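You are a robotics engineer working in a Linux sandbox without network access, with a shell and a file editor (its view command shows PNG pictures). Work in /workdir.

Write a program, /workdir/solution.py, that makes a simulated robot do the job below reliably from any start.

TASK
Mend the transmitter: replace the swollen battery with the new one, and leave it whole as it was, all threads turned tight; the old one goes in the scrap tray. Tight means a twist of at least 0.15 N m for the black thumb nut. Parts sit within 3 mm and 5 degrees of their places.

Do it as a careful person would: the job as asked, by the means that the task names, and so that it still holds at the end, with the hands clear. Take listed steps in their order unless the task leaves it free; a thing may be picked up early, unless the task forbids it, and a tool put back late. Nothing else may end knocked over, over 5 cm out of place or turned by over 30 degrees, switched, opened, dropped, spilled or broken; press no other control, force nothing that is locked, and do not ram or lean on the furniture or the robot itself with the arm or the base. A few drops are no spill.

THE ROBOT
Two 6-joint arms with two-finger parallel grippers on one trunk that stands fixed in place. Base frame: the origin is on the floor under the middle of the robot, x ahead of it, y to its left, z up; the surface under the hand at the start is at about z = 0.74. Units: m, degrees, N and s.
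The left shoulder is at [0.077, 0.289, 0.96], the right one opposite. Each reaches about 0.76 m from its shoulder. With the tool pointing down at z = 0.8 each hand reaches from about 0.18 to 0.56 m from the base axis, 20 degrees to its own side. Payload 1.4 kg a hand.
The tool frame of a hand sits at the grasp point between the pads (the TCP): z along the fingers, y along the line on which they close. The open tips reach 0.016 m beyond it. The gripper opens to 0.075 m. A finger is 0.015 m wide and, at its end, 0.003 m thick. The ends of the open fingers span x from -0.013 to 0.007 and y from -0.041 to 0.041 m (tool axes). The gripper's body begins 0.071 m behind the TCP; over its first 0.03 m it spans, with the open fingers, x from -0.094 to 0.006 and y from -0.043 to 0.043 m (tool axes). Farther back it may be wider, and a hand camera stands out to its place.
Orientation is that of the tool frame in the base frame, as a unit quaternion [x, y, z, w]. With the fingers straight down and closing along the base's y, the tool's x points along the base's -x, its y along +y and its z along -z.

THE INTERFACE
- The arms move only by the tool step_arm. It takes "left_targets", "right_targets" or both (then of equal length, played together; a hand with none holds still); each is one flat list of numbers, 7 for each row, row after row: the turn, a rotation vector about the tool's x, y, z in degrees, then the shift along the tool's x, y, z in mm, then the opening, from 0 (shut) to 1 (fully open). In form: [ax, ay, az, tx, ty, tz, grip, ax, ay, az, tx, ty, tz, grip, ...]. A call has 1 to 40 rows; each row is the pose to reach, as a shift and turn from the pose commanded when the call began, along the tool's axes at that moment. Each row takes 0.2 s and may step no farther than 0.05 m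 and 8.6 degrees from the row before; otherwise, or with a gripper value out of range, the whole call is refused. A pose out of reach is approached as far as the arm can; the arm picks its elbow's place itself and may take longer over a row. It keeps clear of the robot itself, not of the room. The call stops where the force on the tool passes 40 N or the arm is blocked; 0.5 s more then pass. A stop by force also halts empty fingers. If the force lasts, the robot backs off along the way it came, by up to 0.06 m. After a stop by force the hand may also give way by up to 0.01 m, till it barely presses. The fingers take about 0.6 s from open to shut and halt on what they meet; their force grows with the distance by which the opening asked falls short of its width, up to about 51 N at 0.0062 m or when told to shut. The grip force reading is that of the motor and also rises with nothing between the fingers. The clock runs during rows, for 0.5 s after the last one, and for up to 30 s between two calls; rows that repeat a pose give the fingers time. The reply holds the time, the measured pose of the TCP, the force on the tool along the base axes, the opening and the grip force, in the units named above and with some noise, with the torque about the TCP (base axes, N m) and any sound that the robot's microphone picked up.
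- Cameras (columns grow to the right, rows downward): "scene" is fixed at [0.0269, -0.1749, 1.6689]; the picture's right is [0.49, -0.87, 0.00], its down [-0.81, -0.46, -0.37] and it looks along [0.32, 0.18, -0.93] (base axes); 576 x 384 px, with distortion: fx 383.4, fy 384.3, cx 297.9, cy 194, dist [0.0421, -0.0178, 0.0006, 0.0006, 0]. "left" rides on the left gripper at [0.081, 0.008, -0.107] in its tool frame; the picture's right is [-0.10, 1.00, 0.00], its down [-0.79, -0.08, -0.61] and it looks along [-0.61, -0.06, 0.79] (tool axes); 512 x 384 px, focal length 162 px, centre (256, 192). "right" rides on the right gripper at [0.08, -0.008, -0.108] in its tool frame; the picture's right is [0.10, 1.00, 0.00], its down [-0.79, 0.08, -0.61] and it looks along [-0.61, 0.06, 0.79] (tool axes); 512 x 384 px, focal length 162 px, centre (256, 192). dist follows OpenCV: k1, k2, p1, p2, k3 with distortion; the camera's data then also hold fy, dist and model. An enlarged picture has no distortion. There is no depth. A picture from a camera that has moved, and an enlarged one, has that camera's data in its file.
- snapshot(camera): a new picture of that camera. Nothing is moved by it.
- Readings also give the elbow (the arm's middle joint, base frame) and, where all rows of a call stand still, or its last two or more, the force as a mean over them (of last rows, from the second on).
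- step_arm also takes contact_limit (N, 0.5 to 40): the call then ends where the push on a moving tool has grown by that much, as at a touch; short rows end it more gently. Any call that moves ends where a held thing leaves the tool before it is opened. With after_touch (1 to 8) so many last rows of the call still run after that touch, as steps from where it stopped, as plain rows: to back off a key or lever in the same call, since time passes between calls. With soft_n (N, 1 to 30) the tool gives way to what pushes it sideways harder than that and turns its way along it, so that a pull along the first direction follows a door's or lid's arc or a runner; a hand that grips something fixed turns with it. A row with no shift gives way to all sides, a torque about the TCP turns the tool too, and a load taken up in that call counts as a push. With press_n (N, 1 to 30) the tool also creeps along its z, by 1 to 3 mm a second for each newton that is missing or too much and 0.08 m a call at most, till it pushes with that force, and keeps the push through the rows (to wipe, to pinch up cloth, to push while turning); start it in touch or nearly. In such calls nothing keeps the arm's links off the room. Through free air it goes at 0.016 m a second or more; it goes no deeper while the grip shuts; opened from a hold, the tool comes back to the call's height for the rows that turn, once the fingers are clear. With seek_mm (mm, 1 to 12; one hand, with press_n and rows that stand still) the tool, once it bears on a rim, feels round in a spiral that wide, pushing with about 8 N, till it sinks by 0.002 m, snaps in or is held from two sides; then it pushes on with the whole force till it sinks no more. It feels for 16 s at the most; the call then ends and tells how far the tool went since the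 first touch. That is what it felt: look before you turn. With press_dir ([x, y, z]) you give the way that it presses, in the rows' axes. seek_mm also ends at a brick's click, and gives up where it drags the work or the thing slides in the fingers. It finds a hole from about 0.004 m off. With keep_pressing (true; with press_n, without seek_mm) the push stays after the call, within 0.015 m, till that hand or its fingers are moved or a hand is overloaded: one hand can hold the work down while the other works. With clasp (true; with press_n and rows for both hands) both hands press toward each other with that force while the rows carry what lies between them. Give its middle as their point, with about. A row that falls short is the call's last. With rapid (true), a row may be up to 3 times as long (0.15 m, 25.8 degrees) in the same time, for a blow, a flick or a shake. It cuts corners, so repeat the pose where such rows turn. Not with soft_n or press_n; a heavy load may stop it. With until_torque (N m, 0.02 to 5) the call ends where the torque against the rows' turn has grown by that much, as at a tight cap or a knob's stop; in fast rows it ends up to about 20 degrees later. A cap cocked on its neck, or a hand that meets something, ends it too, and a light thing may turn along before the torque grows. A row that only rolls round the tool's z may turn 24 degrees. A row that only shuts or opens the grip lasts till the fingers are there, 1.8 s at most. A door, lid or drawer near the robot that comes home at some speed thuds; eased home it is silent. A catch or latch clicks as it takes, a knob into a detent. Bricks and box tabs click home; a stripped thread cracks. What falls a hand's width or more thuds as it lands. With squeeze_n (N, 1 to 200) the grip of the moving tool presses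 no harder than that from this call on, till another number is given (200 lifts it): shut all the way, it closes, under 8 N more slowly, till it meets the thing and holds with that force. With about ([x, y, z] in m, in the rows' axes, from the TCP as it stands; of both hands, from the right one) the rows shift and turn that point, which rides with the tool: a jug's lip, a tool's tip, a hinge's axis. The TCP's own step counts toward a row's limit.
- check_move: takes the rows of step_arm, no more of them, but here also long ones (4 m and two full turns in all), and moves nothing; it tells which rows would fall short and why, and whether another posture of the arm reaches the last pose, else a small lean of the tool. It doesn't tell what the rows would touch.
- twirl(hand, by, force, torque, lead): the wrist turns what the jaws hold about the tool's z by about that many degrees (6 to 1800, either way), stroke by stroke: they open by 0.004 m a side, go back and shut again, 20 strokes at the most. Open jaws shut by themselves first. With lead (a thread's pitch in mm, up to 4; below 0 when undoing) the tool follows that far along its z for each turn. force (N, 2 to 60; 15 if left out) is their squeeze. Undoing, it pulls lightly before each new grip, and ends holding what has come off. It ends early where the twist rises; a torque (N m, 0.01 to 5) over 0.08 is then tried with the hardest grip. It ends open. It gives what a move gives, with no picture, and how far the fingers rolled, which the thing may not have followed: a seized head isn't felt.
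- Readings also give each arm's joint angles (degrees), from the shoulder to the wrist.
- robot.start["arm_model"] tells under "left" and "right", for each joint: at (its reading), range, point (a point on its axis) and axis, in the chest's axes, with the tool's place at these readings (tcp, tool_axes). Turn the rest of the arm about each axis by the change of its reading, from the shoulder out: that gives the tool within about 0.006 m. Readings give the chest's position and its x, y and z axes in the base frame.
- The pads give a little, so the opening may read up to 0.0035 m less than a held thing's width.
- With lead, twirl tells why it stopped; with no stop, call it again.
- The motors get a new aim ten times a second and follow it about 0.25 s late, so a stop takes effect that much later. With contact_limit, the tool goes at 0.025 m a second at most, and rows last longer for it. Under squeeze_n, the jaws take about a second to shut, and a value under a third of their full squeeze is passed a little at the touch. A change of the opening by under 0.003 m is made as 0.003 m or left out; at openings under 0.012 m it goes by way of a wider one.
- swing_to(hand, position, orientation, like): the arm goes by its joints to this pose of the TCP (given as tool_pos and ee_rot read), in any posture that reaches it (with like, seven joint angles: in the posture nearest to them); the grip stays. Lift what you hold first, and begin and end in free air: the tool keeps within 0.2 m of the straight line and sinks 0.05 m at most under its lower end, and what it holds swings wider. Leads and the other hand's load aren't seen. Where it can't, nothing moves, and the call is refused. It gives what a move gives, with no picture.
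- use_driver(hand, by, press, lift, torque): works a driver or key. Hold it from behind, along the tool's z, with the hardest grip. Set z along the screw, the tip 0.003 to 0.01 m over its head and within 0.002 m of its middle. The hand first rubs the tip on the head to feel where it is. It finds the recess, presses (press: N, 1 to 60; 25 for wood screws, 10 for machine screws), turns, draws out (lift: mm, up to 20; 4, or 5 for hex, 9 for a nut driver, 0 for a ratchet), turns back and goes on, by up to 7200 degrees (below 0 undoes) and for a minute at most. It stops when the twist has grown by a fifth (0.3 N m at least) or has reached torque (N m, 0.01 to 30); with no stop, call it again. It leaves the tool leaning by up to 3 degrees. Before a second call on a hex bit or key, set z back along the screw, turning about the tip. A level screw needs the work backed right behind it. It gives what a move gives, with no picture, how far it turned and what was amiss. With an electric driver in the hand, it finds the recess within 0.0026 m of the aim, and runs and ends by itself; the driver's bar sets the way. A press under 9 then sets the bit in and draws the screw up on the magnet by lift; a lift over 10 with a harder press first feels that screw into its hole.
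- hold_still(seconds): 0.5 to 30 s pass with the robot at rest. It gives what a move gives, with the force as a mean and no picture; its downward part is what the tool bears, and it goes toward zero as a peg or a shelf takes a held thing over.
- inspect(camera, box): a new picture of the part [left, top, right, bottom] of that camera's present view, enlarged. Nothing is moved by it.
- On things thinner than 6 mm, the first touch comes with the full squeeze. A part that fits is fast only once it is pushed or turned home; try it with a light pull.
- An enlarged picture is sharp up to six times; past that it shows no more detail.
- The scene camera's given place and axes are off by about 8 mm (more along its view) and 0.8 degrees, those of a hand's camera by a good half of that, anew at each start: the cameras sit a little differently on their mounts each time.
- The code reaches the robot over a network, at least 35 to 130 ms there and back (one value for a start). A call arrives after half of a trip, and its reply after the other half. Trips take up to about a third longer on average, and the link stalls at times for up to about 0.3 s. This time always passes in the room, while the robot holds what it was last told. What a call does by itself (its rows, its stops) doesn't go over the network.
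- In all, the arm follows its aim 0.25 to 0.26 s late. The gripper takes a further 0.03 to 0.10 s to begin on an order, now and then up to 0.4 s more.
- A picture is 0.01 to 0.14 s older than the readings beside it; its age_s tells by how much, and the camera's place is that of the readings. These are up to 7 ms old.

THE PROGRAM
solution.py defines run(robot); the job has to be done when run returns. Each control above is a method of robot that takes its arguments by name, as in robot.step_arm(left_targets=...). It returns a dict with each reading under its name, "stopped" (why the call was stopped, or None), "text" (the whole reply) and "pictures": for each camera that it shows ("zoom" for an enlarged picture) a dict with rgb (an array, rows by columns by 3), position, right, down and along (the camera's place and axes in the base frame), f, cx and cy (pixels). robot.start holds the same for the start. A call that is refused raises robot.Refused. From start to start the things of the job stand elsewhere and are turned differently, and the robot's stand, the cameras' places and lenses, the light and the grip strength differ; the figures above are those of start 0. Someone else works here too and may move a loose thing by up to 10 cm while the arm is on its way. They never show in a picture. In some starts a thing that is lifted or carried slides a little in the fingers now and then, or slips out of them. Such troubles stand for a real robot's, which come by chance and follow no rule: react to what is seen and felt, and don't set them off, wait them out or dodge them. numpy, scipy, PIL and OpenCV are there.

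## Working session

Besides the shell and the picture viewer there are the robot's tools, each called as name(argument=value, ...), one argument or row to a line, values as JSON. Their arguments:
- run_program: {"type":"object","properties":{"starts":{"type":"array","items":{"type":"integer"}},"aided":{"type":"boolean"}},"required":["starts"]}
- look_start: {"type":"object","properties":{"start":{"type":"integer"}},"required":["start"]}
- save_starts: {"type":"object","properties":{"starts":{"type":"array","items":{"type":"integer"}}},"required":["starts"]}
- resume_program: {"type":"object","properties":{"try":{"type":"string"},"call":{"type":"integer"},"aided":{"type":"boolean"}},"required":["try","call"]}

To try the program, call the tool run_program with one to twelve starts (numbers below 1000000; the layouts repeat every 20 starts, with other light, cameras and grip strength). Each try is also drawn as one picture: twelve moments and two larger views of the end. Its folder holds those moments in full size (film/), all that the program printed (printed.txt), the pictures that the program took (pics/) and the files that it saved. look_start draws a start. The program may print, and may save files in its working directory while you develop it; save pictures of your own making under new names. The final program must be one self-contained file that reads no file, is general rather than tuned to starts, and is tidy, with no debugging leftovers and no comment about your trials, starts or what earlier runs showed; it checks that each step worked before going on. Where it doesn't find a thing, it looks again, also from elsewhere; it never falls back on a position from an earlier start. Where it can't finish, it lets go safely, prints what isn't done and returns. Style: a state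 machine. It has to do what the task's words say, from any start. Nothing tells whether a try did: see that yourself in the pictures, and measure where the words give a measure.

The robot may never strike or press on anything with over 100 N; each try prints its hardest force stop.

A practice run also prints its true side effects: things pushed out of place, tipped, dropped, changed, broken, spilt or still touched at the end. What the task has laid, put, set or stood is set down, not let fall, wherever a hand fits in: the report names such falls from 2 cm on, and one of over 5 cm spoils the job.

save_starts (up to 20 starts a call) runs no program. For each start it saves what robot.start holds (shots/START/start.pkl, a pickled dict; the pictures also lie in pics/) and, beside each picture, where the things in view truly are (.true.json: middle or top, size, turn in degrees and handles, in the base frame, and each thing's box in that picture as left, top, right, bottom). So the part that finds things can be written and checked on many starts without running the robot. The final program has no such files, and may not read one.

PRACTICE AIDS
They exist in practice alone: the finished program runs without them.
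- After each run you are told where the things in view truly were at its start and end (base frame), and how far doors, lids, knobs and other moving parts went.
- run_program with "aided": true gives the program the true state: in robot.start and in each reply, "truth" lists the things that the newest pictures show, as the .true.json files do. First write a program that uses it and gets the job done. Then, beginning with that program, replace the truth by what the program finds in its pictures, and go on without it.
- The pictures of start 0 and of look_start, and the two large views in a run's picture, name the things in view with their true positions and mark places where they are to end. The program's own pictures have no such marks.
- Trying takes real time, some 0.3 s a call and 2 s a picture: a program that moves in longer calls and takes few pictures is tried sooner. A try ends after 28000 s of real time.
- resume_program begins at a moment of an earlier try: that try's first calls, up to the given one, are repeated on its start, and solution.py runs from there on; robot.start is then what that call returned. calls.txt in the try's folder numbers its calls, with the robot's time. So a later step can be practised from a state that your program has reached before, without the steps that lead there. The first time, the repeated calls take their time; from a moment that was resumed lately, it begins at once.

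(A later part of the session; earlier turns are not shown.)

```bash
cd /workdir && ls -la . src dev && cat src/geo.py && cat src/see.py
```

```text
.:
total 1220
drwxr-xr-x  9 agent agent    4096 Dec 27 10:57 .
drwxr-xr-x 22 root  root     4096 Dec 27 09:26 ..
-rwxr-xr-x  1 agent agent     175 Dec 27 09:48 build.sh
drwxr-xr-x  2 agent agent    4096 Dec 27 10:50 dev
-rw-r--r--  1 agent agent   71025 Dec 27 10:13 lay.png
-rw-r--r--  1 agent agent 1088437 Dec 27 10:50 m.png
-rw-r--r--  1 agent agent     827 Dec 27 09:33 mont.py
drwxr-xr-x  2 agent agent    4096 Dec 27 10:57 old
drwxr-xr-x  2 agent agent    4096 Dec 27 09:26 pics
-rwxr-xr-x  1 agent agent     364 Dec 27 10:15 resume.sh
drwxr-xr-x 24 agent agent    4096 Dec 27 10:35 runs
drwxr-xr-x 22 agent agent    4096 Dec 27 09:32 shots
-rw-r--r--  1 agent agent   32203 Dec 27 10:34 solution.py
drwxr-xr-x  2 agent agent    4096 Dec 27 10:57 src
drwxr-xr-x  3 agent agent    4096 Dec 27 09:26 start0

dev:
total 168
drwxr-xr-x 2 agent agent  4096 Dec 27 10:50 .
drwxr-xr-x 9 agent agent  4096 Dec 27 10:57 ..
-rw-r--r-- 1 agent agent  7138 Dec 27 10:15 arm.py
-rw-r--r-- 1 agent agent  1953 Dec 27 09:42 ba.py
-rw-r--r-- 1 agent agent  2310 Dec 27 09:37 base.py
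-rw-r--r-- 1 agent agent 20924 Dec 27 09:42 cal.pkl
-rw-r--r-- 1 agent agent  1965 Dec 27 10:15 dbg.py
-rw-r--r-- 1 agent agent  2701 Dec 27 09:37 e1.py
-rw-r--r-- 1 agent agent  1215 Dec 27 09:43 e2.py
-rw-r--r-- 1 agent agent   787 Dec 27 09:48 e3.py
-rw-r--r-- 1 agent agent  2077 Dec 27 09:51 e4.py
-rw-r--r-- 1 agent agent  2573 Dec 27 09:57 e5.py
-rw-r--r-- 1 agent agent  2836 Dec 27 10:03 e6.py
-rw-r--r-- 1 agent agent  2110 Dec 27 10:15 e7.py
-rw-r--r-- 1 agent agent  2791 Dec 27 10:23 e8.py
-rw-r--r-- 1 agent agent  1192 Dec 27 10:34 e9.py
-rw-r--r-- 1 agent agent  1258 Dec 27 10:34 ex.py
-rw-r--r-- 1 agent agent  1391 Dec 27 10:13 lay.py
-rw-r--r-- 1 agent agent  1079 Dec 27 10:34 parts.py
-rw-r--r-- 1 agent agent   605 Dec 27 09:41 t1.py
-rw-r--r-- 1 agent agent  1778 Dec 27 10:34 t10.py
-rw-r--r-- 1 agent agent  1237 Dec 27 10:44 t11.py
-rw-r--r-- 1 agent agent   418 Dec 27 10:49 t12.py
-rw-r--r-- 1 agent agent  1284 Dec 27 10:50 t13.py
-rw-r--r-- 1 agent agent  1760 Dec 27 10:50 t14.py
-rw-r--r-- 1 agent agent  2106 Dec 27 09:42 t2.py
-rw-r--r-- 1 agent agent   561 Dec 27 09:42 t3.py
-rw-r--r-- 1 agent agent   509 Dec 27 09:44 t4.py
-rw-r--r-- 1 agent agent  2352 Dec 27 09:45 t5.py
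-rw-r--r-- 1 agent agent   886 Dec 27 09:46 t6.py
-rw-r--r-- 1 agent agent  2329 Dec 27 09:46 t7.py
-rw-r--r-- 1 agent agent   400 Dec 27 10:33 t8.py
-rw-r--r-- 1 agent agent   350 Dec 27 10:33 t9.py
-rw-r--r-- 1 agent agent 10308 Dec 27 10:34 vis.py

src:
total 40
drwxr-xr-x 2 agent agent  4096 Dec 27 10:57 .
drwxr-xr-x 9 agent agent  4096 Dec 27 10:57 ..
-rw-r--r-- 1 agent agent 13680 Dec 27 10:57 arm.py
-rw-r--r-- 1 agent agent  3441 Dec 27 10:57 geo.py
-rw-r--r-- 1 agent agent  9749 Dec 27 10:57 see.py
"""Swap the battery of the transmitter.

Lengths are in mm, angles in degrees, poses are 4x4 matrices in the base frame. The frame of a
thing has its origin in the middle of its underside; on the transmitter, y points to the antennas.
The hand cameras measure every thing by fitting its edges. The job is the state machine in Job.
"""
import itertools

import cv2
import numpy as np
from scipy.spatial import ConvexHull
from scipy.spatial.transform import Rotation

TABLE = 740.0


class Trouble(Exception):
    """A step did not work."""


class Dropped(Trouble):
    """A held thing has left the fingers."""


# ---------------------------------------------------------------- geometry

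def pose(R=None, p=(0, 0, 0)):
    T = np.eye(4)
    if R is not None:
        T[:3, :3] = R
    T[:3, 3] = p
    return T


def inv(T):
    return pose(T[:3, :3].T, -T[:3, :3].T @ T[:3, 3])


def turn(vector):
    return cv2.Rodrigues(np.radians(np.asarray(vector, float)))[0]


def turn_of(T):
    return Rotation.from_matrix(T[:3, :3]).as_rotvec(degrees=True)


def flat(x, y, z, yaw=0.0):
    """A level pose, or a stack of them where the arguments are arrays."""
    x, y, z, yaw = np.broadcast_arrays(x, y, z, np.radians(yaw))
    T = np.zeros(x.shape + (4, 4)) + np.eye(4)
    T[..., 0, 0] = T[..., 1, 1] = np.cos(yaw)
    T[..., 1, 0], T[..., 0, 1] = np.sin(yaw), -np.sin(yaw)
    T[..., :3, 3] = np.stack([x, y, z], -1)
    return T


def raised(T, height):
    return flat(0, 0, height) @ T


def yaw_of(T):
    return np.degrees(np.arctan2(T[1, 0], T[0, 0]))


def tilt_of(T):
    return np.degrees(np.arccos(np.clip(T[2, 2], -1, 1)))


def gap(A, B):
    """The distance of two poses along the table."""
    return np.linalg.norm(A[..., :2, 3] - B[..., :2, 3], axis=-1)


def apply(T, points):
    return np.asarray(points, float) @ np.swapaxes(T[..., :3, :3], -1, -2) + (T[:3, 3] if T.ndim == 2 else T[..., None, :3, 3])


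def line(start, goal, step):
    """Poses from start to goal, at most step apart."""
    v, d = turn_of(goal @ inv(start)), goal[:3, 3] - start[:3, 3]
    n = int(np.ceil(max(1, np.linalg.norm(v) / 6.5, np.linalg.norm(d) / step)))
    return np.array([pose(turn(v * k) @ start[:3, :3], start[:3, 3] + d * k) for k in np.arange(1, n + 1) / n])


def box(x, y, w, h, r=0.0, n=3):
    """The outline of a rectangle whose corners are rounded with radius r."""
    corners = []
    for k, (sx, sy) in enumerate([(1, 1), (-1, 1), (-1, -1), (1, -1)]):
        a = np.radians(90 * k + np.linspace(0, 90, n + 1 if r else 1))
        corners += list(np.c_[x + sx * (w / 2 - r) + r * np.cos(a), y + sy * (h / 2 - r) + r * np.sin(a)])
    return np.array(corners)


def disc(x, y, r, n=24):
    a = np.arange(n) * 2 * np.pi / n
    return np.c_[x + r * np.cos(a), y + r * np.sin(a)]


def at_height(outline, *heights):
    return np.vstack([np.c_[outline, np.full(len(outline), z)] for z in heights])


def solid(points):
    """The bounding planes of a convex body."""
    return np.unique(ConvexHull(points).equations.round(4), axis=0)


def hidden(planes, eye, points):
    """Whether the solid lies between the eye and each point."""
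    start, slope = points @ planes[:, :3].T + planes[:, 3] + 0.15, (eye - points) @ planes[:, :3].T
    t = -start / np.where(slope == 0, 1e-9, slope)
    return np.where(slope < 0, t, 0.0).max(1).clip(0) < np.where(slope >= 0, t, 1.0).min(1).clip(None, 1)


DOWN = pose(turn([0, 180, 0]))
from geo import *


# ---------------------------------------------------------------- seeing

# Weights of red, green and blue under which the inside of an edge is brighter than its outside.
LIGHT = np.array([1, 1, 1]) / 3
WHITE = np.array([0.7, 0.3, 0.0])
BLUE = np.array([0.0, -1.0, 0.72])
ORANGE = np.array([1.0, 0.0, -1.0])
GREEN = np.array([-0.5, 1.0, -0.5])
RED = np.array([1.0, -1.0, 0.0])
BEIGE = np.array([0.2, 0.8, -0.8])


class View:
    """A picture of a hand camera."""

    def __init__(self, picture):
        self.rgb, self.f = picture['rgb'], picture['f']
        self.centre = np.array([picture['cx'], picture['cy']]) - 0.5
        axes = np.array([picture['right'], picture['down'], picture['along']]).T
        self.told = pose(Rotation.from_matrix(axes).as_matrix(), 1000 * np.array(picture['position']))
        self.size = np.array(self.rgb.shape[1::-1])
        self.blurs = {}

    def smooth(self, sigma):
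        if sigma not in self.blurs:
            self.blurs[sigma] = cv2.GaussianBlur(self.rgb.astype(np.float32), (0, 0), sigma)
        return self.blurs[sigma]

    def project(self, points):
        return points[..., :2] / np.maximum(points[..., 2:], 1.0) * self.f + self.centre

    def shows(self, points, covers=()):
        """Which points lie in the picture and behind none of the covers: pairs of solids and their pose."""
        uv = self.project(points)
        ok = (points[:, 2] > 20) & (uv > 3).all(1) & (uv < self.size - 4).all(1)
        for solids, T in covers:
            back = inv(T)
            for planes in solids:
                ok[ok] = ~hidden(planes, back[:3, 3], apply(back, points[ok]))
        return ok

    def mask(self, colour):
        """The pixels of a named colour, told by the logarithms of their ratios."""
        r, g, b = np.log(self.smooth(0.6) + 4).transpose(2, 0, 1)
        warm, cold, bright = r - g, b - g, np.maximum(r, np.maximum(g, b))
        top = (warm < -0.13) & (cold > 0.08) & (cold < 0.42)
        bright -= np.median(bright[top]) if top.mean() > 0.05 else 5.1
        return {'table': top & (bright > -1.1),
                'white': (np.abs(warm) < 0.12) & (np.abs(cold) < 0.12) & (bright > -0.35),
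                'orange': (warm > 0.3) & (warm < 0.95) & (cold < -0.45),
                'green': (warm < -0.15) & (cold < -0.1),
                'red': (warm > 0.6) & (cold > -0.35),
                'blue': (cold > 0.52) & (cold + warm > 0.1),
                'black': bright < -1.15}[colour]

    def blobs(self, colour):
        """The ray to each patch of a colour, and its area at unit distance."""
        _, _, stats, middles = cv2.connectedComponentsWithStats(self.mask(colour).astype(np.uint8))
        return [(np.append((uv - self.centre) / self.f, 1), area / self.f ** 2)
                for uv, area in zip(middles[1:], stats[1:, 4]) if area >= 6]


def sample(image, uv):
    uv = uv.astype(np.float32)
    return cv2.remap(image, uv[..., 0], uv[..., 1], cv2.INTER_LINEAR, borderMode=cv2.BORDER_REPLICATE)


class Shape:
    """What a thing looks like: edge points, bodies that show a silhouette, and solids that hide."""

    def __init__(self):
        self.points, self.tangents, self.contrasts = np.zeros((3, 0, 3))
        self.bodies, self.solids = [], []

    def edge(self, corners, contrast, step=3.0, closed=True):
        for a, b in zip(corners, np.roll(corners, -1, 0) if closed else corners[1:]):
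            length = np.linalg.norm(b - a)
            n = max(1, round(length / step))
            self.points = np.vstack([self.points, a + (b - a) * (np.arange(n)[:, None] + 0.5) / n])
            self.tangents = np.vstack([self.tangents, np.tile((b - a) / length, (n, 1))])
            self.contrasts = np.vstack([self.contrasts, np.tile(contrast, (n, 1))])
        return self

    def loop(self, outline, z, contrast, step=3.0):
        return self.edge(at_height(outline, z), contrast, step)

    def body(self, corners, contrast, step=1.5):
        self.bodies.append((corners, contrast, step))
        return self

    def block(self, outline, bottom, top):
        self.solids.append(solid(at_height(outline, bottom, top)))
        return self

    def add(self, other, T):
        self.points = np.vstack([self.points, apply(T, other.points)])
        self.tangents = np.vstack([self.tangents, other.tangents @ T[:3, :3].T])
        self.contrasts = np.vstack([self.contrasts, other.contrasts])
        self.bodies += [(apply(T, corners), *rest) for corners, *rest in other.bodies]
        self.solids += [planes @ inv(T) for planes in other.solids]
        return self

    def seen_from(self, eye):
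        """The shape with the silhouettes of its bodies turned into edges."""
        seen = Shape().add(self, np.eye(4))
        for corners, contrast, step in self.bodies:
            ahead = corners.mean(0) - eye
            right = np.cross(ahead, [0.01, 0.02, 1.0])
            rays = (corners - eye) @ np.array([right, np.cross(right, ahead), ahead]).T
            seen.edge(corners[ConvexHull(rays[:, :2] / rays[:, 2:]).vertices], contrast, step)
        return seen


def edges_in(view, shape, T, covers=()):
    """The visible edge points of a shape at T: their indices, pixels and inward normals."""
    points = apply(T, shape.points)
    i = np.flatnonzero(view.shows(points, [(shape.solids, T), *covers]))
    uv = view.project(points[i])
    along = view.project(points[i] + 0.1 * shape.tangents[i] @ T[:3, :3].T) - uv
    return i, uv, np.c_[along[:, 1], -along[:, 0]] / (np.linalg.norm(along, axis=1)[:, None] + 1e-9)


def match(view, uv, normals, contrasts, reach):
    """The offset along each normal to the nearest good edge, and its strength."""
    step = 0.5 if reach <= 8 else 1.0
    s = np.arange(-reach - 2 * step, reach + 2.01 * step, step)
    colours = sample(view.smooth(0.7 if reach <= 8 else 1.2), uv[:, None] + s[None, :, None] * normals[:, None])
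    level = np.einsum('nsc,nc->ns', colours, contrasts)
    rise = (level[:, 2:] - level[:, :-2]) / (2 * step)
    a, b, c, s = rise[:, :-2], rise[:, 1:-1], rise[:, 2:], s[2:-2]
    merit = np.where((b >= a) & (b > c), np.sqrt(b.clip(0)) * np.exp(-0.5 * (s / (0.7 * reach)) ** 2), 0)
    n, k = np.arange(len(uv)), merit.argmax(1)
    a, b, c = a[n, k], b[n, k], c[n, k]
    offset = s[k] + step * 0.5 * (a - c) / np.minimum(a - 2 * b + c, -1e-6)
    return offset.clip(-reach, reach), np.where(merit[n, k] > 0, b, 0)


def fit(view, shape, start, covers, firm, reaches=(14, 10, 7, 5, 3, 3)):
    """The pose, in the camera's frame, that lays the shape on the picture's edges, and the share that fits.

    firm tells how firmly each shift and turn, in the shape's axes, is tied to the start."""
    T, firm = start, np.array(firm) + 1e-3
    for reach in reaches:
        i, uv, normals = edges_in(view, shape, T, covers)
        if len(i) < 8:
            return T, 0.0
        offset, strength = match(view, uv, normals, shape.contrasts[i], reach)
        found, trust = uv + offset[:, None] * normals, (strength / 4).clip(0, 1) ** 2
        for _ in range(5):
            P = apply(T, shape.points[i])
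            error = ((found - view.project(P)) * normals).sum(1)
            slope = np.c_[normals, -(normals * P[:, :2]).sum(1) / P[:, 2]] * view.f / P[:, 2:] @ T[:3, :3]
            J = np.c_[slope, np.radians(np.cross(shape.points[i], slope))]
            weight = trust / (1 + (error / (0.25 * reach)) ** 2) ** 2
            back = inv(T) @ start
            d = np.linalg.solve(J.T @ (J * weight[:, None]) + np.diag(firm),
                                J.T @ (weight * error) + firm * np.r_[back[:3, 3], turn_of(back)])
            T = T @ pose(turn(d[3:]), d[:3])
    return T, float(np.mean(trust * (np.abs(error) < 1.3)))


def scan(view, shape, T, span, yaws):
    """The likeliest poses of the shape within span of T in its own plane, turned by any of the yaws."""
    middle = shape.seen_from(inv(T)[:3, 3]).points
    scale = view.f / max(apply(T, middle.mean(0))[2], 20)
    step = max(1.0, min(3.0, np.linalg.norm(middle.std(0)) / 8), 1.5 / scale)
    sigma = round(max(1.0, 0.6 * step * scale), 1)
    gx, gy = (cv2.Sobel(view.smooth(sigma), -1, *d) * sigma / 8 for d in ((1, 0), (0, 1)))
    s = np.arange(-np.ceil(span / step), np.ceil(span / step) + 1) * step
    shifts = np.array([(x, y, 0) for x in s for y in s if np.hypot(x, y) <= span + step])
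    found = []
    for yaw in yaws:
        S = T @ flat(0, 0, 0, yaw)
        seen = shape.seen_from(inv(S)[:3, 3])
        i, _, normals = edges_in(view, seen, S)
        if len(i) < 8:
            continue
        some = np.linspace(0, len(i) - 1, min(len(i), 160)).astype(int)
        i, normals = i[some], normals[some]
        uv = view.project(apply(S, seen.points[i]) + (shifts @ S[:3, :3].T)[:, None])
        rise = np.einsum('snc,nc->sn', sample(gx, uv) * normals[:, :1] + sample(gy, uv) * normals[:, 1:], seen.contrasts[i])
        rise[((uv < 0) | (uv > view.size)).any(2)] = 0
        score = np.tanh(rise / 12).mean(1)
        found.append((score.max(), S @ pose(None, shifts[score.argmax()])))
    return [S for _, S in sorted(found, key=lambda f: -f[0])[:3]]


def locate(view, shape, guess, covers, firm, span=0, yaws=(0,)):
    """The best fit of the shape near a guess, and its quality."""
    best, starts = (guess, 0.0), scan(view, shape, guess, span, yaws) if span else [guess]
    for again in (False, True):
        for start in scan(view, shape, best[0], 8, (-3, 0, 3)) if again else starts:
            found = fit(view, shape.seen_from(inv(start)[:3, 3]), start, covers, firm)
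            if found[1] > best[1] + 0.1 * again:
                best = found
            if best[1] > 0.8:
                return best
    return best
```

```bash
cd /workdir && cat src/arm.py && cat dev/dbg.py && cat build.sh resume.sh
```

```text
from see import *


# ---------------------------------------------------------------- an arm

OPEN = 75.0
HAND = np.array([44.0, 0.0, 166.3])    # from the wrist's centre to the TCP, in the tool's axes
WRIST, UPPER_ARM, FOREARM, SHOULDER = 74.0, 264.0, 252.24, 20.0
LOWEST = np.array([-140, -88, 0, -88, -88, -118])
HIGHEST = np.array([140, 118, 161, 88, 88, 118])
STIFFNESS = np.array([80, 80, 80, 10, 10, 10])    # N m per radian
FRICTION = np.array([0.22, 0.65, 0.48, 0.36, 0.3, 0.38])    # how far an aim must lead a joint to move it
SUBSETS = np.array(list(itertools.product((False, True), repeat=6)))


def finger_shape(width):
    shape = Shape()
    for side in (-1, 1):
        corners = np.array([[-26.4, 0.2, -12], [-6.7, 0.2, 16], [6.5, 0.2, 16], [6.5, 2.75, 16], [6.5, 7.65, -11.5], [6.5, 17.4, -35]])
        corners[:, 1] = side * (width / 2 + corners[:, 1])
        shape.edge(corners[::-side], -LIGHT, 1.5, closed=False)
    return shape


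def hand_solids(width):
    solids = [solid(at_height(box(-44, 0, 104, 130), -200, -66))]
    for side in (-1, 1):
        for levels in (((17, -7.5, 3.6), (-11.5, -28, 8.5)), ((-11.5, -28, 8.5), (-70, -85, 34))):
            solids.append(solid([(x, side * (width / 2 + y), z) for z, back, thick in levels for x in (back, 7.3) for y in (-0.6, thick)]))
    return solids


def hand_points(width):
    """The points of fingers, body and camera that would touch something first."""
    half = [(0, width / 2 + 3, 16), (6.5, width / 2 + 8, -12), (-27, width / 2 + 8, -12), (-55, width / 2 + 15, -42),
            (6, 45, -68), (-94, 45, -71), (-100, 45, -150), (85, 25, -85), (105, 25, -110)]
    return np.array([(x, side * y, z) for x, y, z in half for side in (-1, 1)])


class Arm:
    """One arm with its camera.

    Its joints are the base's turn, shoulder, elbow, and the wrist's pitch, swing and roll. `read` is
    the tool's pose by the motors, `tool` the same corrected by what the camera saw. The aims sent to
    the motors lead each joint by its friction, which is learnt on the way."""

    def __init__(self, robot, side):
        self.robot, self.side = robot, side
        points = np.array(robot.start['arm_model'][side]['point']) + robot.start['chest position']
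        self.base = 1000 * np.append(points[0, :2], points[1, 2])
        self.lean, self.lift = np.eye(3), 0.0
        self.band = np.array([-FRICTION, FRICTION])
        self.grip, self.load, self.held = OPEN, None, None
        self.note(robot.start)
        self.aim = self.q
        self.mount = inv(self.read) @ View(robot.start['pictures'][side]).told

    def note(self, reply):
        self.reply = reply
        self.read = pose(Rotation.from_quat(reply[self.side + '_ee_rot']).as_matrix(), 1000 * np.array(reply[self.side + '_tool_pos']))
        self.q = self.inverse(self.read, exact=False)
        self.width = 1000 * reply[self.side + '_grip_width']

    # Kinematics.

    def forward(self, q):
        base, shoulder, elbow, pitch, swing, roll = q
        angles = np.array([shoulder, shoulder + elbow, shoulder + elbow + pitch - 166.24])
        lengths, a = np.array([UPPER_ARM, FOREARM, -WRIST]), np.radians(angles)
        wrist = pose(turn([0, angles[2], 0]) @ turn([swing, 0, 0]) @ turn([0, 0, roll]), (SHOULDER + lengths @ np.sin(a), 0, lengths @ np.cos(a)))
        return flat(*self.base, base) @ wrist @ DOWN @ pose(None, HAND)

    def inverse(self, T, exact=True):
        """The joints for a pose or a stack of poses; the elbow is negative where it is out of reach."""
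        w = T[..., :3, 3] - T[..., :3, :3] @ HAND - self.base
        base = np.arctan2(w[..., 1], w[..., 0])
        R = (flat(0, 0, 0, -np.degrees(base)) @ T @ DOWN)[..., :3, :3]
        pitch = np.arctan2(R[..., 0, 2], R[..., 2, 2])
        x, z = np.hypot(w[..., 0], w[..., 1]) - SHOULDER + WRIST * np.sin(pitch), w[..., 2] + WRIST * np.cos(pitch)
        cosine = (x ** 2 + z ** 2 - UPPER_ARM ** 2 - FOREARM ** 2) / (2 * UPPER_ARM * FOREARM)
        elbow = np.arccos(cosine.clip(-1, 1)) - exact * (cosine - 1).clip(0)
        shoulder = np.arctan2(x, z) - np.arctan2(FOREARM * np.sin(elbow), UPPER_ARM + FOREARM * np.cos(elbow))
        return np.degrees(np.stack([base, shoulder, elbow, pitch - shoulder - elbow + np.radians(166.24),
                                    -np.arcsin(R[..., 1, 2].clip(-1, 1)), np.arctan2(R[..., 1, 0], R[..., 1, 1])], -1))

    def jacobian(self, q):
        T = self.forward(q)
        moved = [self.forward(q + 0.01 * d) for d in np.eye(6)]
        return 100 * np.array([np.r_[M[:3, 3] - T[:3, 3], turn_of(M @ inv(T))] for M in moved]).T

    def bearing(self, T):
        return np.degrees(np.arctan2(T[..., 1, 3] - self.base[1], T[..., 0, 3] - self.base[0]))

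    def leaning(self, T):
        """The turn by which the tool truly differs from its reading at T."""
        R = flat(0, 0, 0, self.bearing(T))[..., :3, :3]
        return R @ self.lean @ np.swapaxes(R, -1, -2)

    def true(self, read):
        return pose(self.leaning(read) @ read[:3, :3], read[:3, 3] + (0, 0, self.lift))

    @property
    def tool(self):
        return self.true(self.read)

    @property
    def eye(self):
        return self.tool @ self.mount

    def joints_for(self, T):
        read = raised(T, -self.lift)
        read[..., :3, :3] = np.swapaxes(self.leaning(T), -1, -2) @ T[..., :3, :3]
        return self.inverse(read)

    def spare(self, T):
        """How far the joints are from their ends at T; a stretched elbow counts as one."""
        q = self.joints_for(T)
        return np.minimum((q - LOWEST) * (1, 1, 0.3, 1, 1, 1), HIGHEST - q).min(-1)

    def level(self, seen, height):
        """Correct lean and lift from a level thing at that height, seen at this pose by the camera."""
        R = turn([0, 0, self.bearing(self.read)])
        self.lean = R.T @ turn(np.degrees(np.cross((self.eye @ seen)[:3, 2], [0, 0, 1]))) @ R @ self.lean
        self.lift += height - (self.eye @ seen)[2, 3]

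    # Motion.

    def send(self, aims, grips=None, **options):
        """Play joint aims, a row for each or more where they lie far apart. False if it was stopped."""
        rows, last, pace = [], self.aim, 3 if options.get('rapid') else 1
        for q, grip in zip(aims, grips or [self.grip] * len(aims)):
            q = q.clip(LOWEST + (1, 1, 3, 1, 1, 1), HIGHEST - 1)
            D = inv(self.forward(last)) @ self.forward(q)
            n = int(max(np.linalg.norm(turn_of(D)) / 8.2, np.linalg.norm(D[:3, 3]) / 46) / pace) + 1
            rows += [(last + (q - last) * k / n, grip) for k in range(1, n + 1)]
            last = q
        for k in range(0, len(rows), 40):
            origin, numbers = inv(self.forward(self.aim)), []
            for self.aim, self.grip in rows[k:k + 40]:
                D = origin @ self.forward(self.aim)
                numbers += [float(x) for x in (*turn_of(D), *D[:3, 3], self.grip / OPEN)]
            self.note(self.robot.step_arm(**{self.side + '_targets': numbers}, **options))
            trace_move(self)
            if self.reply['stopped'] or 'out of reach' in self.reply['text']:
                self.aim = self.q
                return False
        return True

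    def aims_for(self, route, push=None):
        """Aims that take the joints along the route while the tool pushes with that force and torque."""
        q, lead, aims = self.q, (self.aim - self.q).clip(*self.band), []
        for goal in route:
            lead = np.where(goal - q > 0.015, self.band[1], np.where(goal - q < -0.015, self.band[0], lead))
            torque = 0 if push is None else self.jacobian(goal).T @ (np.array(push) * ([0.18 / np.pi] * 3 + [1] * 3))
            q = goal
            aims.append(q + lead + np.degrees(torque / STIFFNESS))
        return aims

    def route(self, poses):
        if self.spare(poses).min() < 0.5:
            raise Trouble(f'the {self.side} arm cannot reach {poses[-1][:3, 3].round()}')
        return list(self.joints_for(poses))

    def go(self, route, learn=0.0, push=None, **options):
        start, aims = self.q, self.aims_for(route, push)
        whole = self.send(aims + aims[-1:] * (learn > 0), **options)
        if self.load and self.width < self.load.width_in_hand - 2.5:
            raise Dropped(f'the {self.load.name} has left the fingers')
        if not whole:
            raise Trouble(f'the {self.side} arm was stopped: {self.reply["stopped"]}')
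        last = route[-1] - ([start] + route)[-2]
        for edge, way in zip(self.band, (-1, 1)):
            lead = way * (way * (self.aim - self.q)).clip(-0.5 * FRICTION, 3 * FRICTION)
            edge += learn * (way * last > 0.015) * (lead - edge)
        self.band[1] = np.maximum(self.band[1], self.band[0] + 0.4 * FRICTION)

    def move(self, goal, step=20.0, **options):
        self.go(self.route(line(self.tool, goal, step)), **options)

    def nudge(self, goal, learn=0.9):
        """A fine move. Each joint that moves adds an error, more so when it turns back: use the best few."""
        weights = np.array([1, 1, 0.6, 0.7, 0.7, 1.1])
        J = self.jacobian(self.q) * weights[:, None]
        wanted = J @ (self.route(goal[None])[0] - self.q)
        lead, options = self.aim - self.q - self.band.mean(0), []
        for subset in SUBSETS:
            d = np.linalg.lstsq(J * subset + 0.0, wanted, rcond=1e-4)[0] * subset
            scatter = np.linalg.norm(J, axis=0) * FRICTION * np.where(d * lead > 0, 0.06, 0.2) * subset
            options.append((np.sum((J @ d - wanted) ** 2) + np.sum(scatter ** 2) + 0.3 * np.sum(d.clip(-1, 1) ** 2), d))
        d = min(options, key=lambda option: option[0])[1]
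        if d.any():
            self.go([self.q + d / 2, self.q + d], learn)
        return d.any()

    def settle(self, goal, within=0.8):
        for _ in range(4):
            if np.linalg.norm((goal[:3, 3] - self.tool[:3, 3]) * (1, 1, 0.7)) < within and np.linalg.norm(turn_of(goal @ inv(self.tool))) < 1.2 * within:
                return
            if not self.nudge(goal):
                return

    def travel(self, goal, height):
        """Go to the goal by way of that height, swinging by the joints."""
        ends = [self.within_reach(raised(T, max(0, height - T[2, 3]))) for T in (self.tool, goal)]
        step = 28 if self.load else 42
        route = self.route(line(self.tool, ends[0], step)) if height > self.tool[2, 3] + 1 else []
        a, b = (route or [self.q])[-1], self.joints_for(ends[1])
        n = int(max(np.abs(b - a).max() / 7.5, np.linalg.norm((ends[1] - ends[0])[:3, 3]) / step)) + 2
        for k in np.linspace(0, 1, n + 1)[1:]:
            T = self.true(self.forward(a + (b - a) * (k - np.sin(2 * np.pi * k) / 12)))
            route.append(self.joints_for(self.within_reach(raised(T, max(0, height - T[2, 3])))))
        self.go(route + (self.route(line(ends[1], goal, step / 2)) if not np.allclose(ends[1], goal) else []), learn=0.3)

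    def within_reach(self, T):
        """The pose, drawn in towards the arm's base as far as needed."""
        inward = np.append((self.base - T[:3, 3])[:2], 0)
        for k in np.arange(0, 0.4, 0.005):
            if self.joints_for(pose(None, k * inward) @ T)[2] > 10:
                break
        return pose(None, k * inward) @ T

    def touch_down(self, most):
        """Sink in small steps till the tool is borne. False if it meets nothing within that depth."""
        for _ in range(int(most / 3) + 1):
            before, aim = self.read[2, 3], self.aim
            step = self.inverse(raised(self.read, -3)) - self.q
            lead = np.where(step > 0.015, np.maximum(aim - self.q, self.band[1]), np.where(step < -0.015, np.minimum(aim - self.q, self.band[0]), aim - self.q))
            if not self.send([self.q + lead + step]):
                raise Trouble(f'the {self.side} arm was stopped: {self.reply["stopped"]}')
            if before - self.read[2, 3] < 0.9:
                return True
        return False

    def jaws(self, width, squeeze=200):
        """Open or shut the fingers, with the arm at ease."""
        self.send([self.q + (self.aim - self.q).clip(*self.band)], [width], squeeze_n=squeeze)

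    # The camera.

    def picture(self, points=None, margin=10):
        """The whole view, or the part that holds these points enlarged."""
        if points is None:
            return View(self.robot.snapshot(camera=self.side)['pictures'][self.side])
        P = apply(inv(self.eye), points)
        uv = P[:, :2] / np.maximum(P[:, 2:], 20) * 162 + (256, 192)
        low, high = (uv.min(0) - margin).clip(0, (512, 384)), (uv.max(0) + margin).clip(0, (512, 384))
        half = min(256, max((high[0] - low[0]) / 2, (high[1] - low[1]) * 2 / 3, 44)) * np.array([1, 0.75])
        middle = ((low + high) / 2).clip(half, (512, 384) - half)
        corners = [int(round(x)) for x in (*(middle - half), *(middle + half))]
        return View(self.robot.inspect(camera=self.side, box=corners)['pictures']['zoom'])

    def covers(self):
        """What hides things from the camera: the hand and its load."""
        back = inv(self.mount)
        return [(hand_solids(self.width), back)] + ([(self.load.cover, back @ self.held)] if self.load else [])

    def calibrate(self):
        """Find where the camera truly sits from the outline of the fingers."""
        shape = finger_shape(self.width)
        view = self.picture(apply(self.tool, shape.points), 16)
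        T, quality = fit(view, shape, inv(self.mount), (), (0.05, 0.05, 0.05, 30, 30, 30), (40, 30, 20, 14, 10, 7, 5, 3, 3))
        trace('calibrate', self.side, quality)
        if quality > 0.7:
            self.mount = inv(T)
        return quality > 0.7
import io, base64, traceback
np.set_printoptions(precision=2,suppress=True,linewidth=200)
RESUME=None
class Proxy:
    def __init__(self,r): self.r=r; self.start=r.start; self.Refused=r.Refused; self.calls=0; self.t=0
    def __getattr__(self,name):
        f=getattr(self.r,name)
        def g(**k):
            out=f(**k); self.calls+=1; self.t=out.get('time_s',self.t)
            if out.get('truth') is not None: self.__dict__['truth']=out['truth']
            extra=[l for l in out['text'].split('\n') if l and not l.startswith(('left_','right_','chest','time','left joints','right joints','stops so'))]
            if extra and name not in('snapshot','inspect'): print('   ##',self.calls,name,extra)
            return out
        return g
def tell(a,tag):
    r=a.reply
    print(tag,'#',a.robot.calls,'t',r['time_s'],'p',a.tool[:3,3].round(1),round(wrap(yaw_of(a.tool)+180),1),'F',a.force,'M',r[a.side+'_wrist_torque'],'w',round(a.width,1),'gf',r[a.side+'_grip_force'],'sl',(a.aim-a.q).round(1))
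def truth(robot,names,camera=None):
    for t in (robot.snapshot(camera=camera).get('truth',[]) if camera else robot.truth):
        if any(n in t['name'] for n in names): print('   ',t['name'],t.get('centre'),t.get('yaw'),t.get('tilt'))
def checkpoint(robot,name,state):
    class P(pickle.Pickler):
        def persistent_id(self,o):
            if o is robot: return 'robot'
            if isinstance(o,type) and globals().get(o.__name__) is o: return o.__name__
    with open(f'ck_{robot.calls:04d}_{name}.pkl','wb') as f: P(f).dump(state)
def restore(robot):
    class U(pickle.Unpickler):
        def persistent_load(self,p): return robot if p=='robot' else globals()[p]
    robot.calls=RESUME[0]
    return U(io.BytesIO(base64.b64decode(RESUME[1]))).load()
def run(robot):
    p=Proxy(robot)
    try: run2(p)
    except Exception: print(traceback.format_exc())
    finally:
        pickle.dump(dict(log=LOG),open('log.pkl','wb'))
        print(' '*1500)
#!/bin/bash
# usage: build.sh file1 file2 ... (in dev/) -> solution.py
cd /workdir/dev; cat "$@" | grep -v -E '^from (base|vis|arm|parts|ba|job|job2) import' > ../solution.py
#!/bin/bash
# usage: resume.sh runs/NNN_startK/ck_0123_name.pkl   (append after build.sh)
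python3 - "$1" >> /workdir/solution.py <<'P'
import sys,base64,os
f=sys.argv[1]; n=int(os.path.basename(f).split('_')[1])
print('RESUME=(%d,%r)'%(n,base64.b64encode(open(f,'rb').read()).decode()))
print('try',os.path.basename(os.path.dirname(f)),'call',n,file=sys.stderr)
P
```

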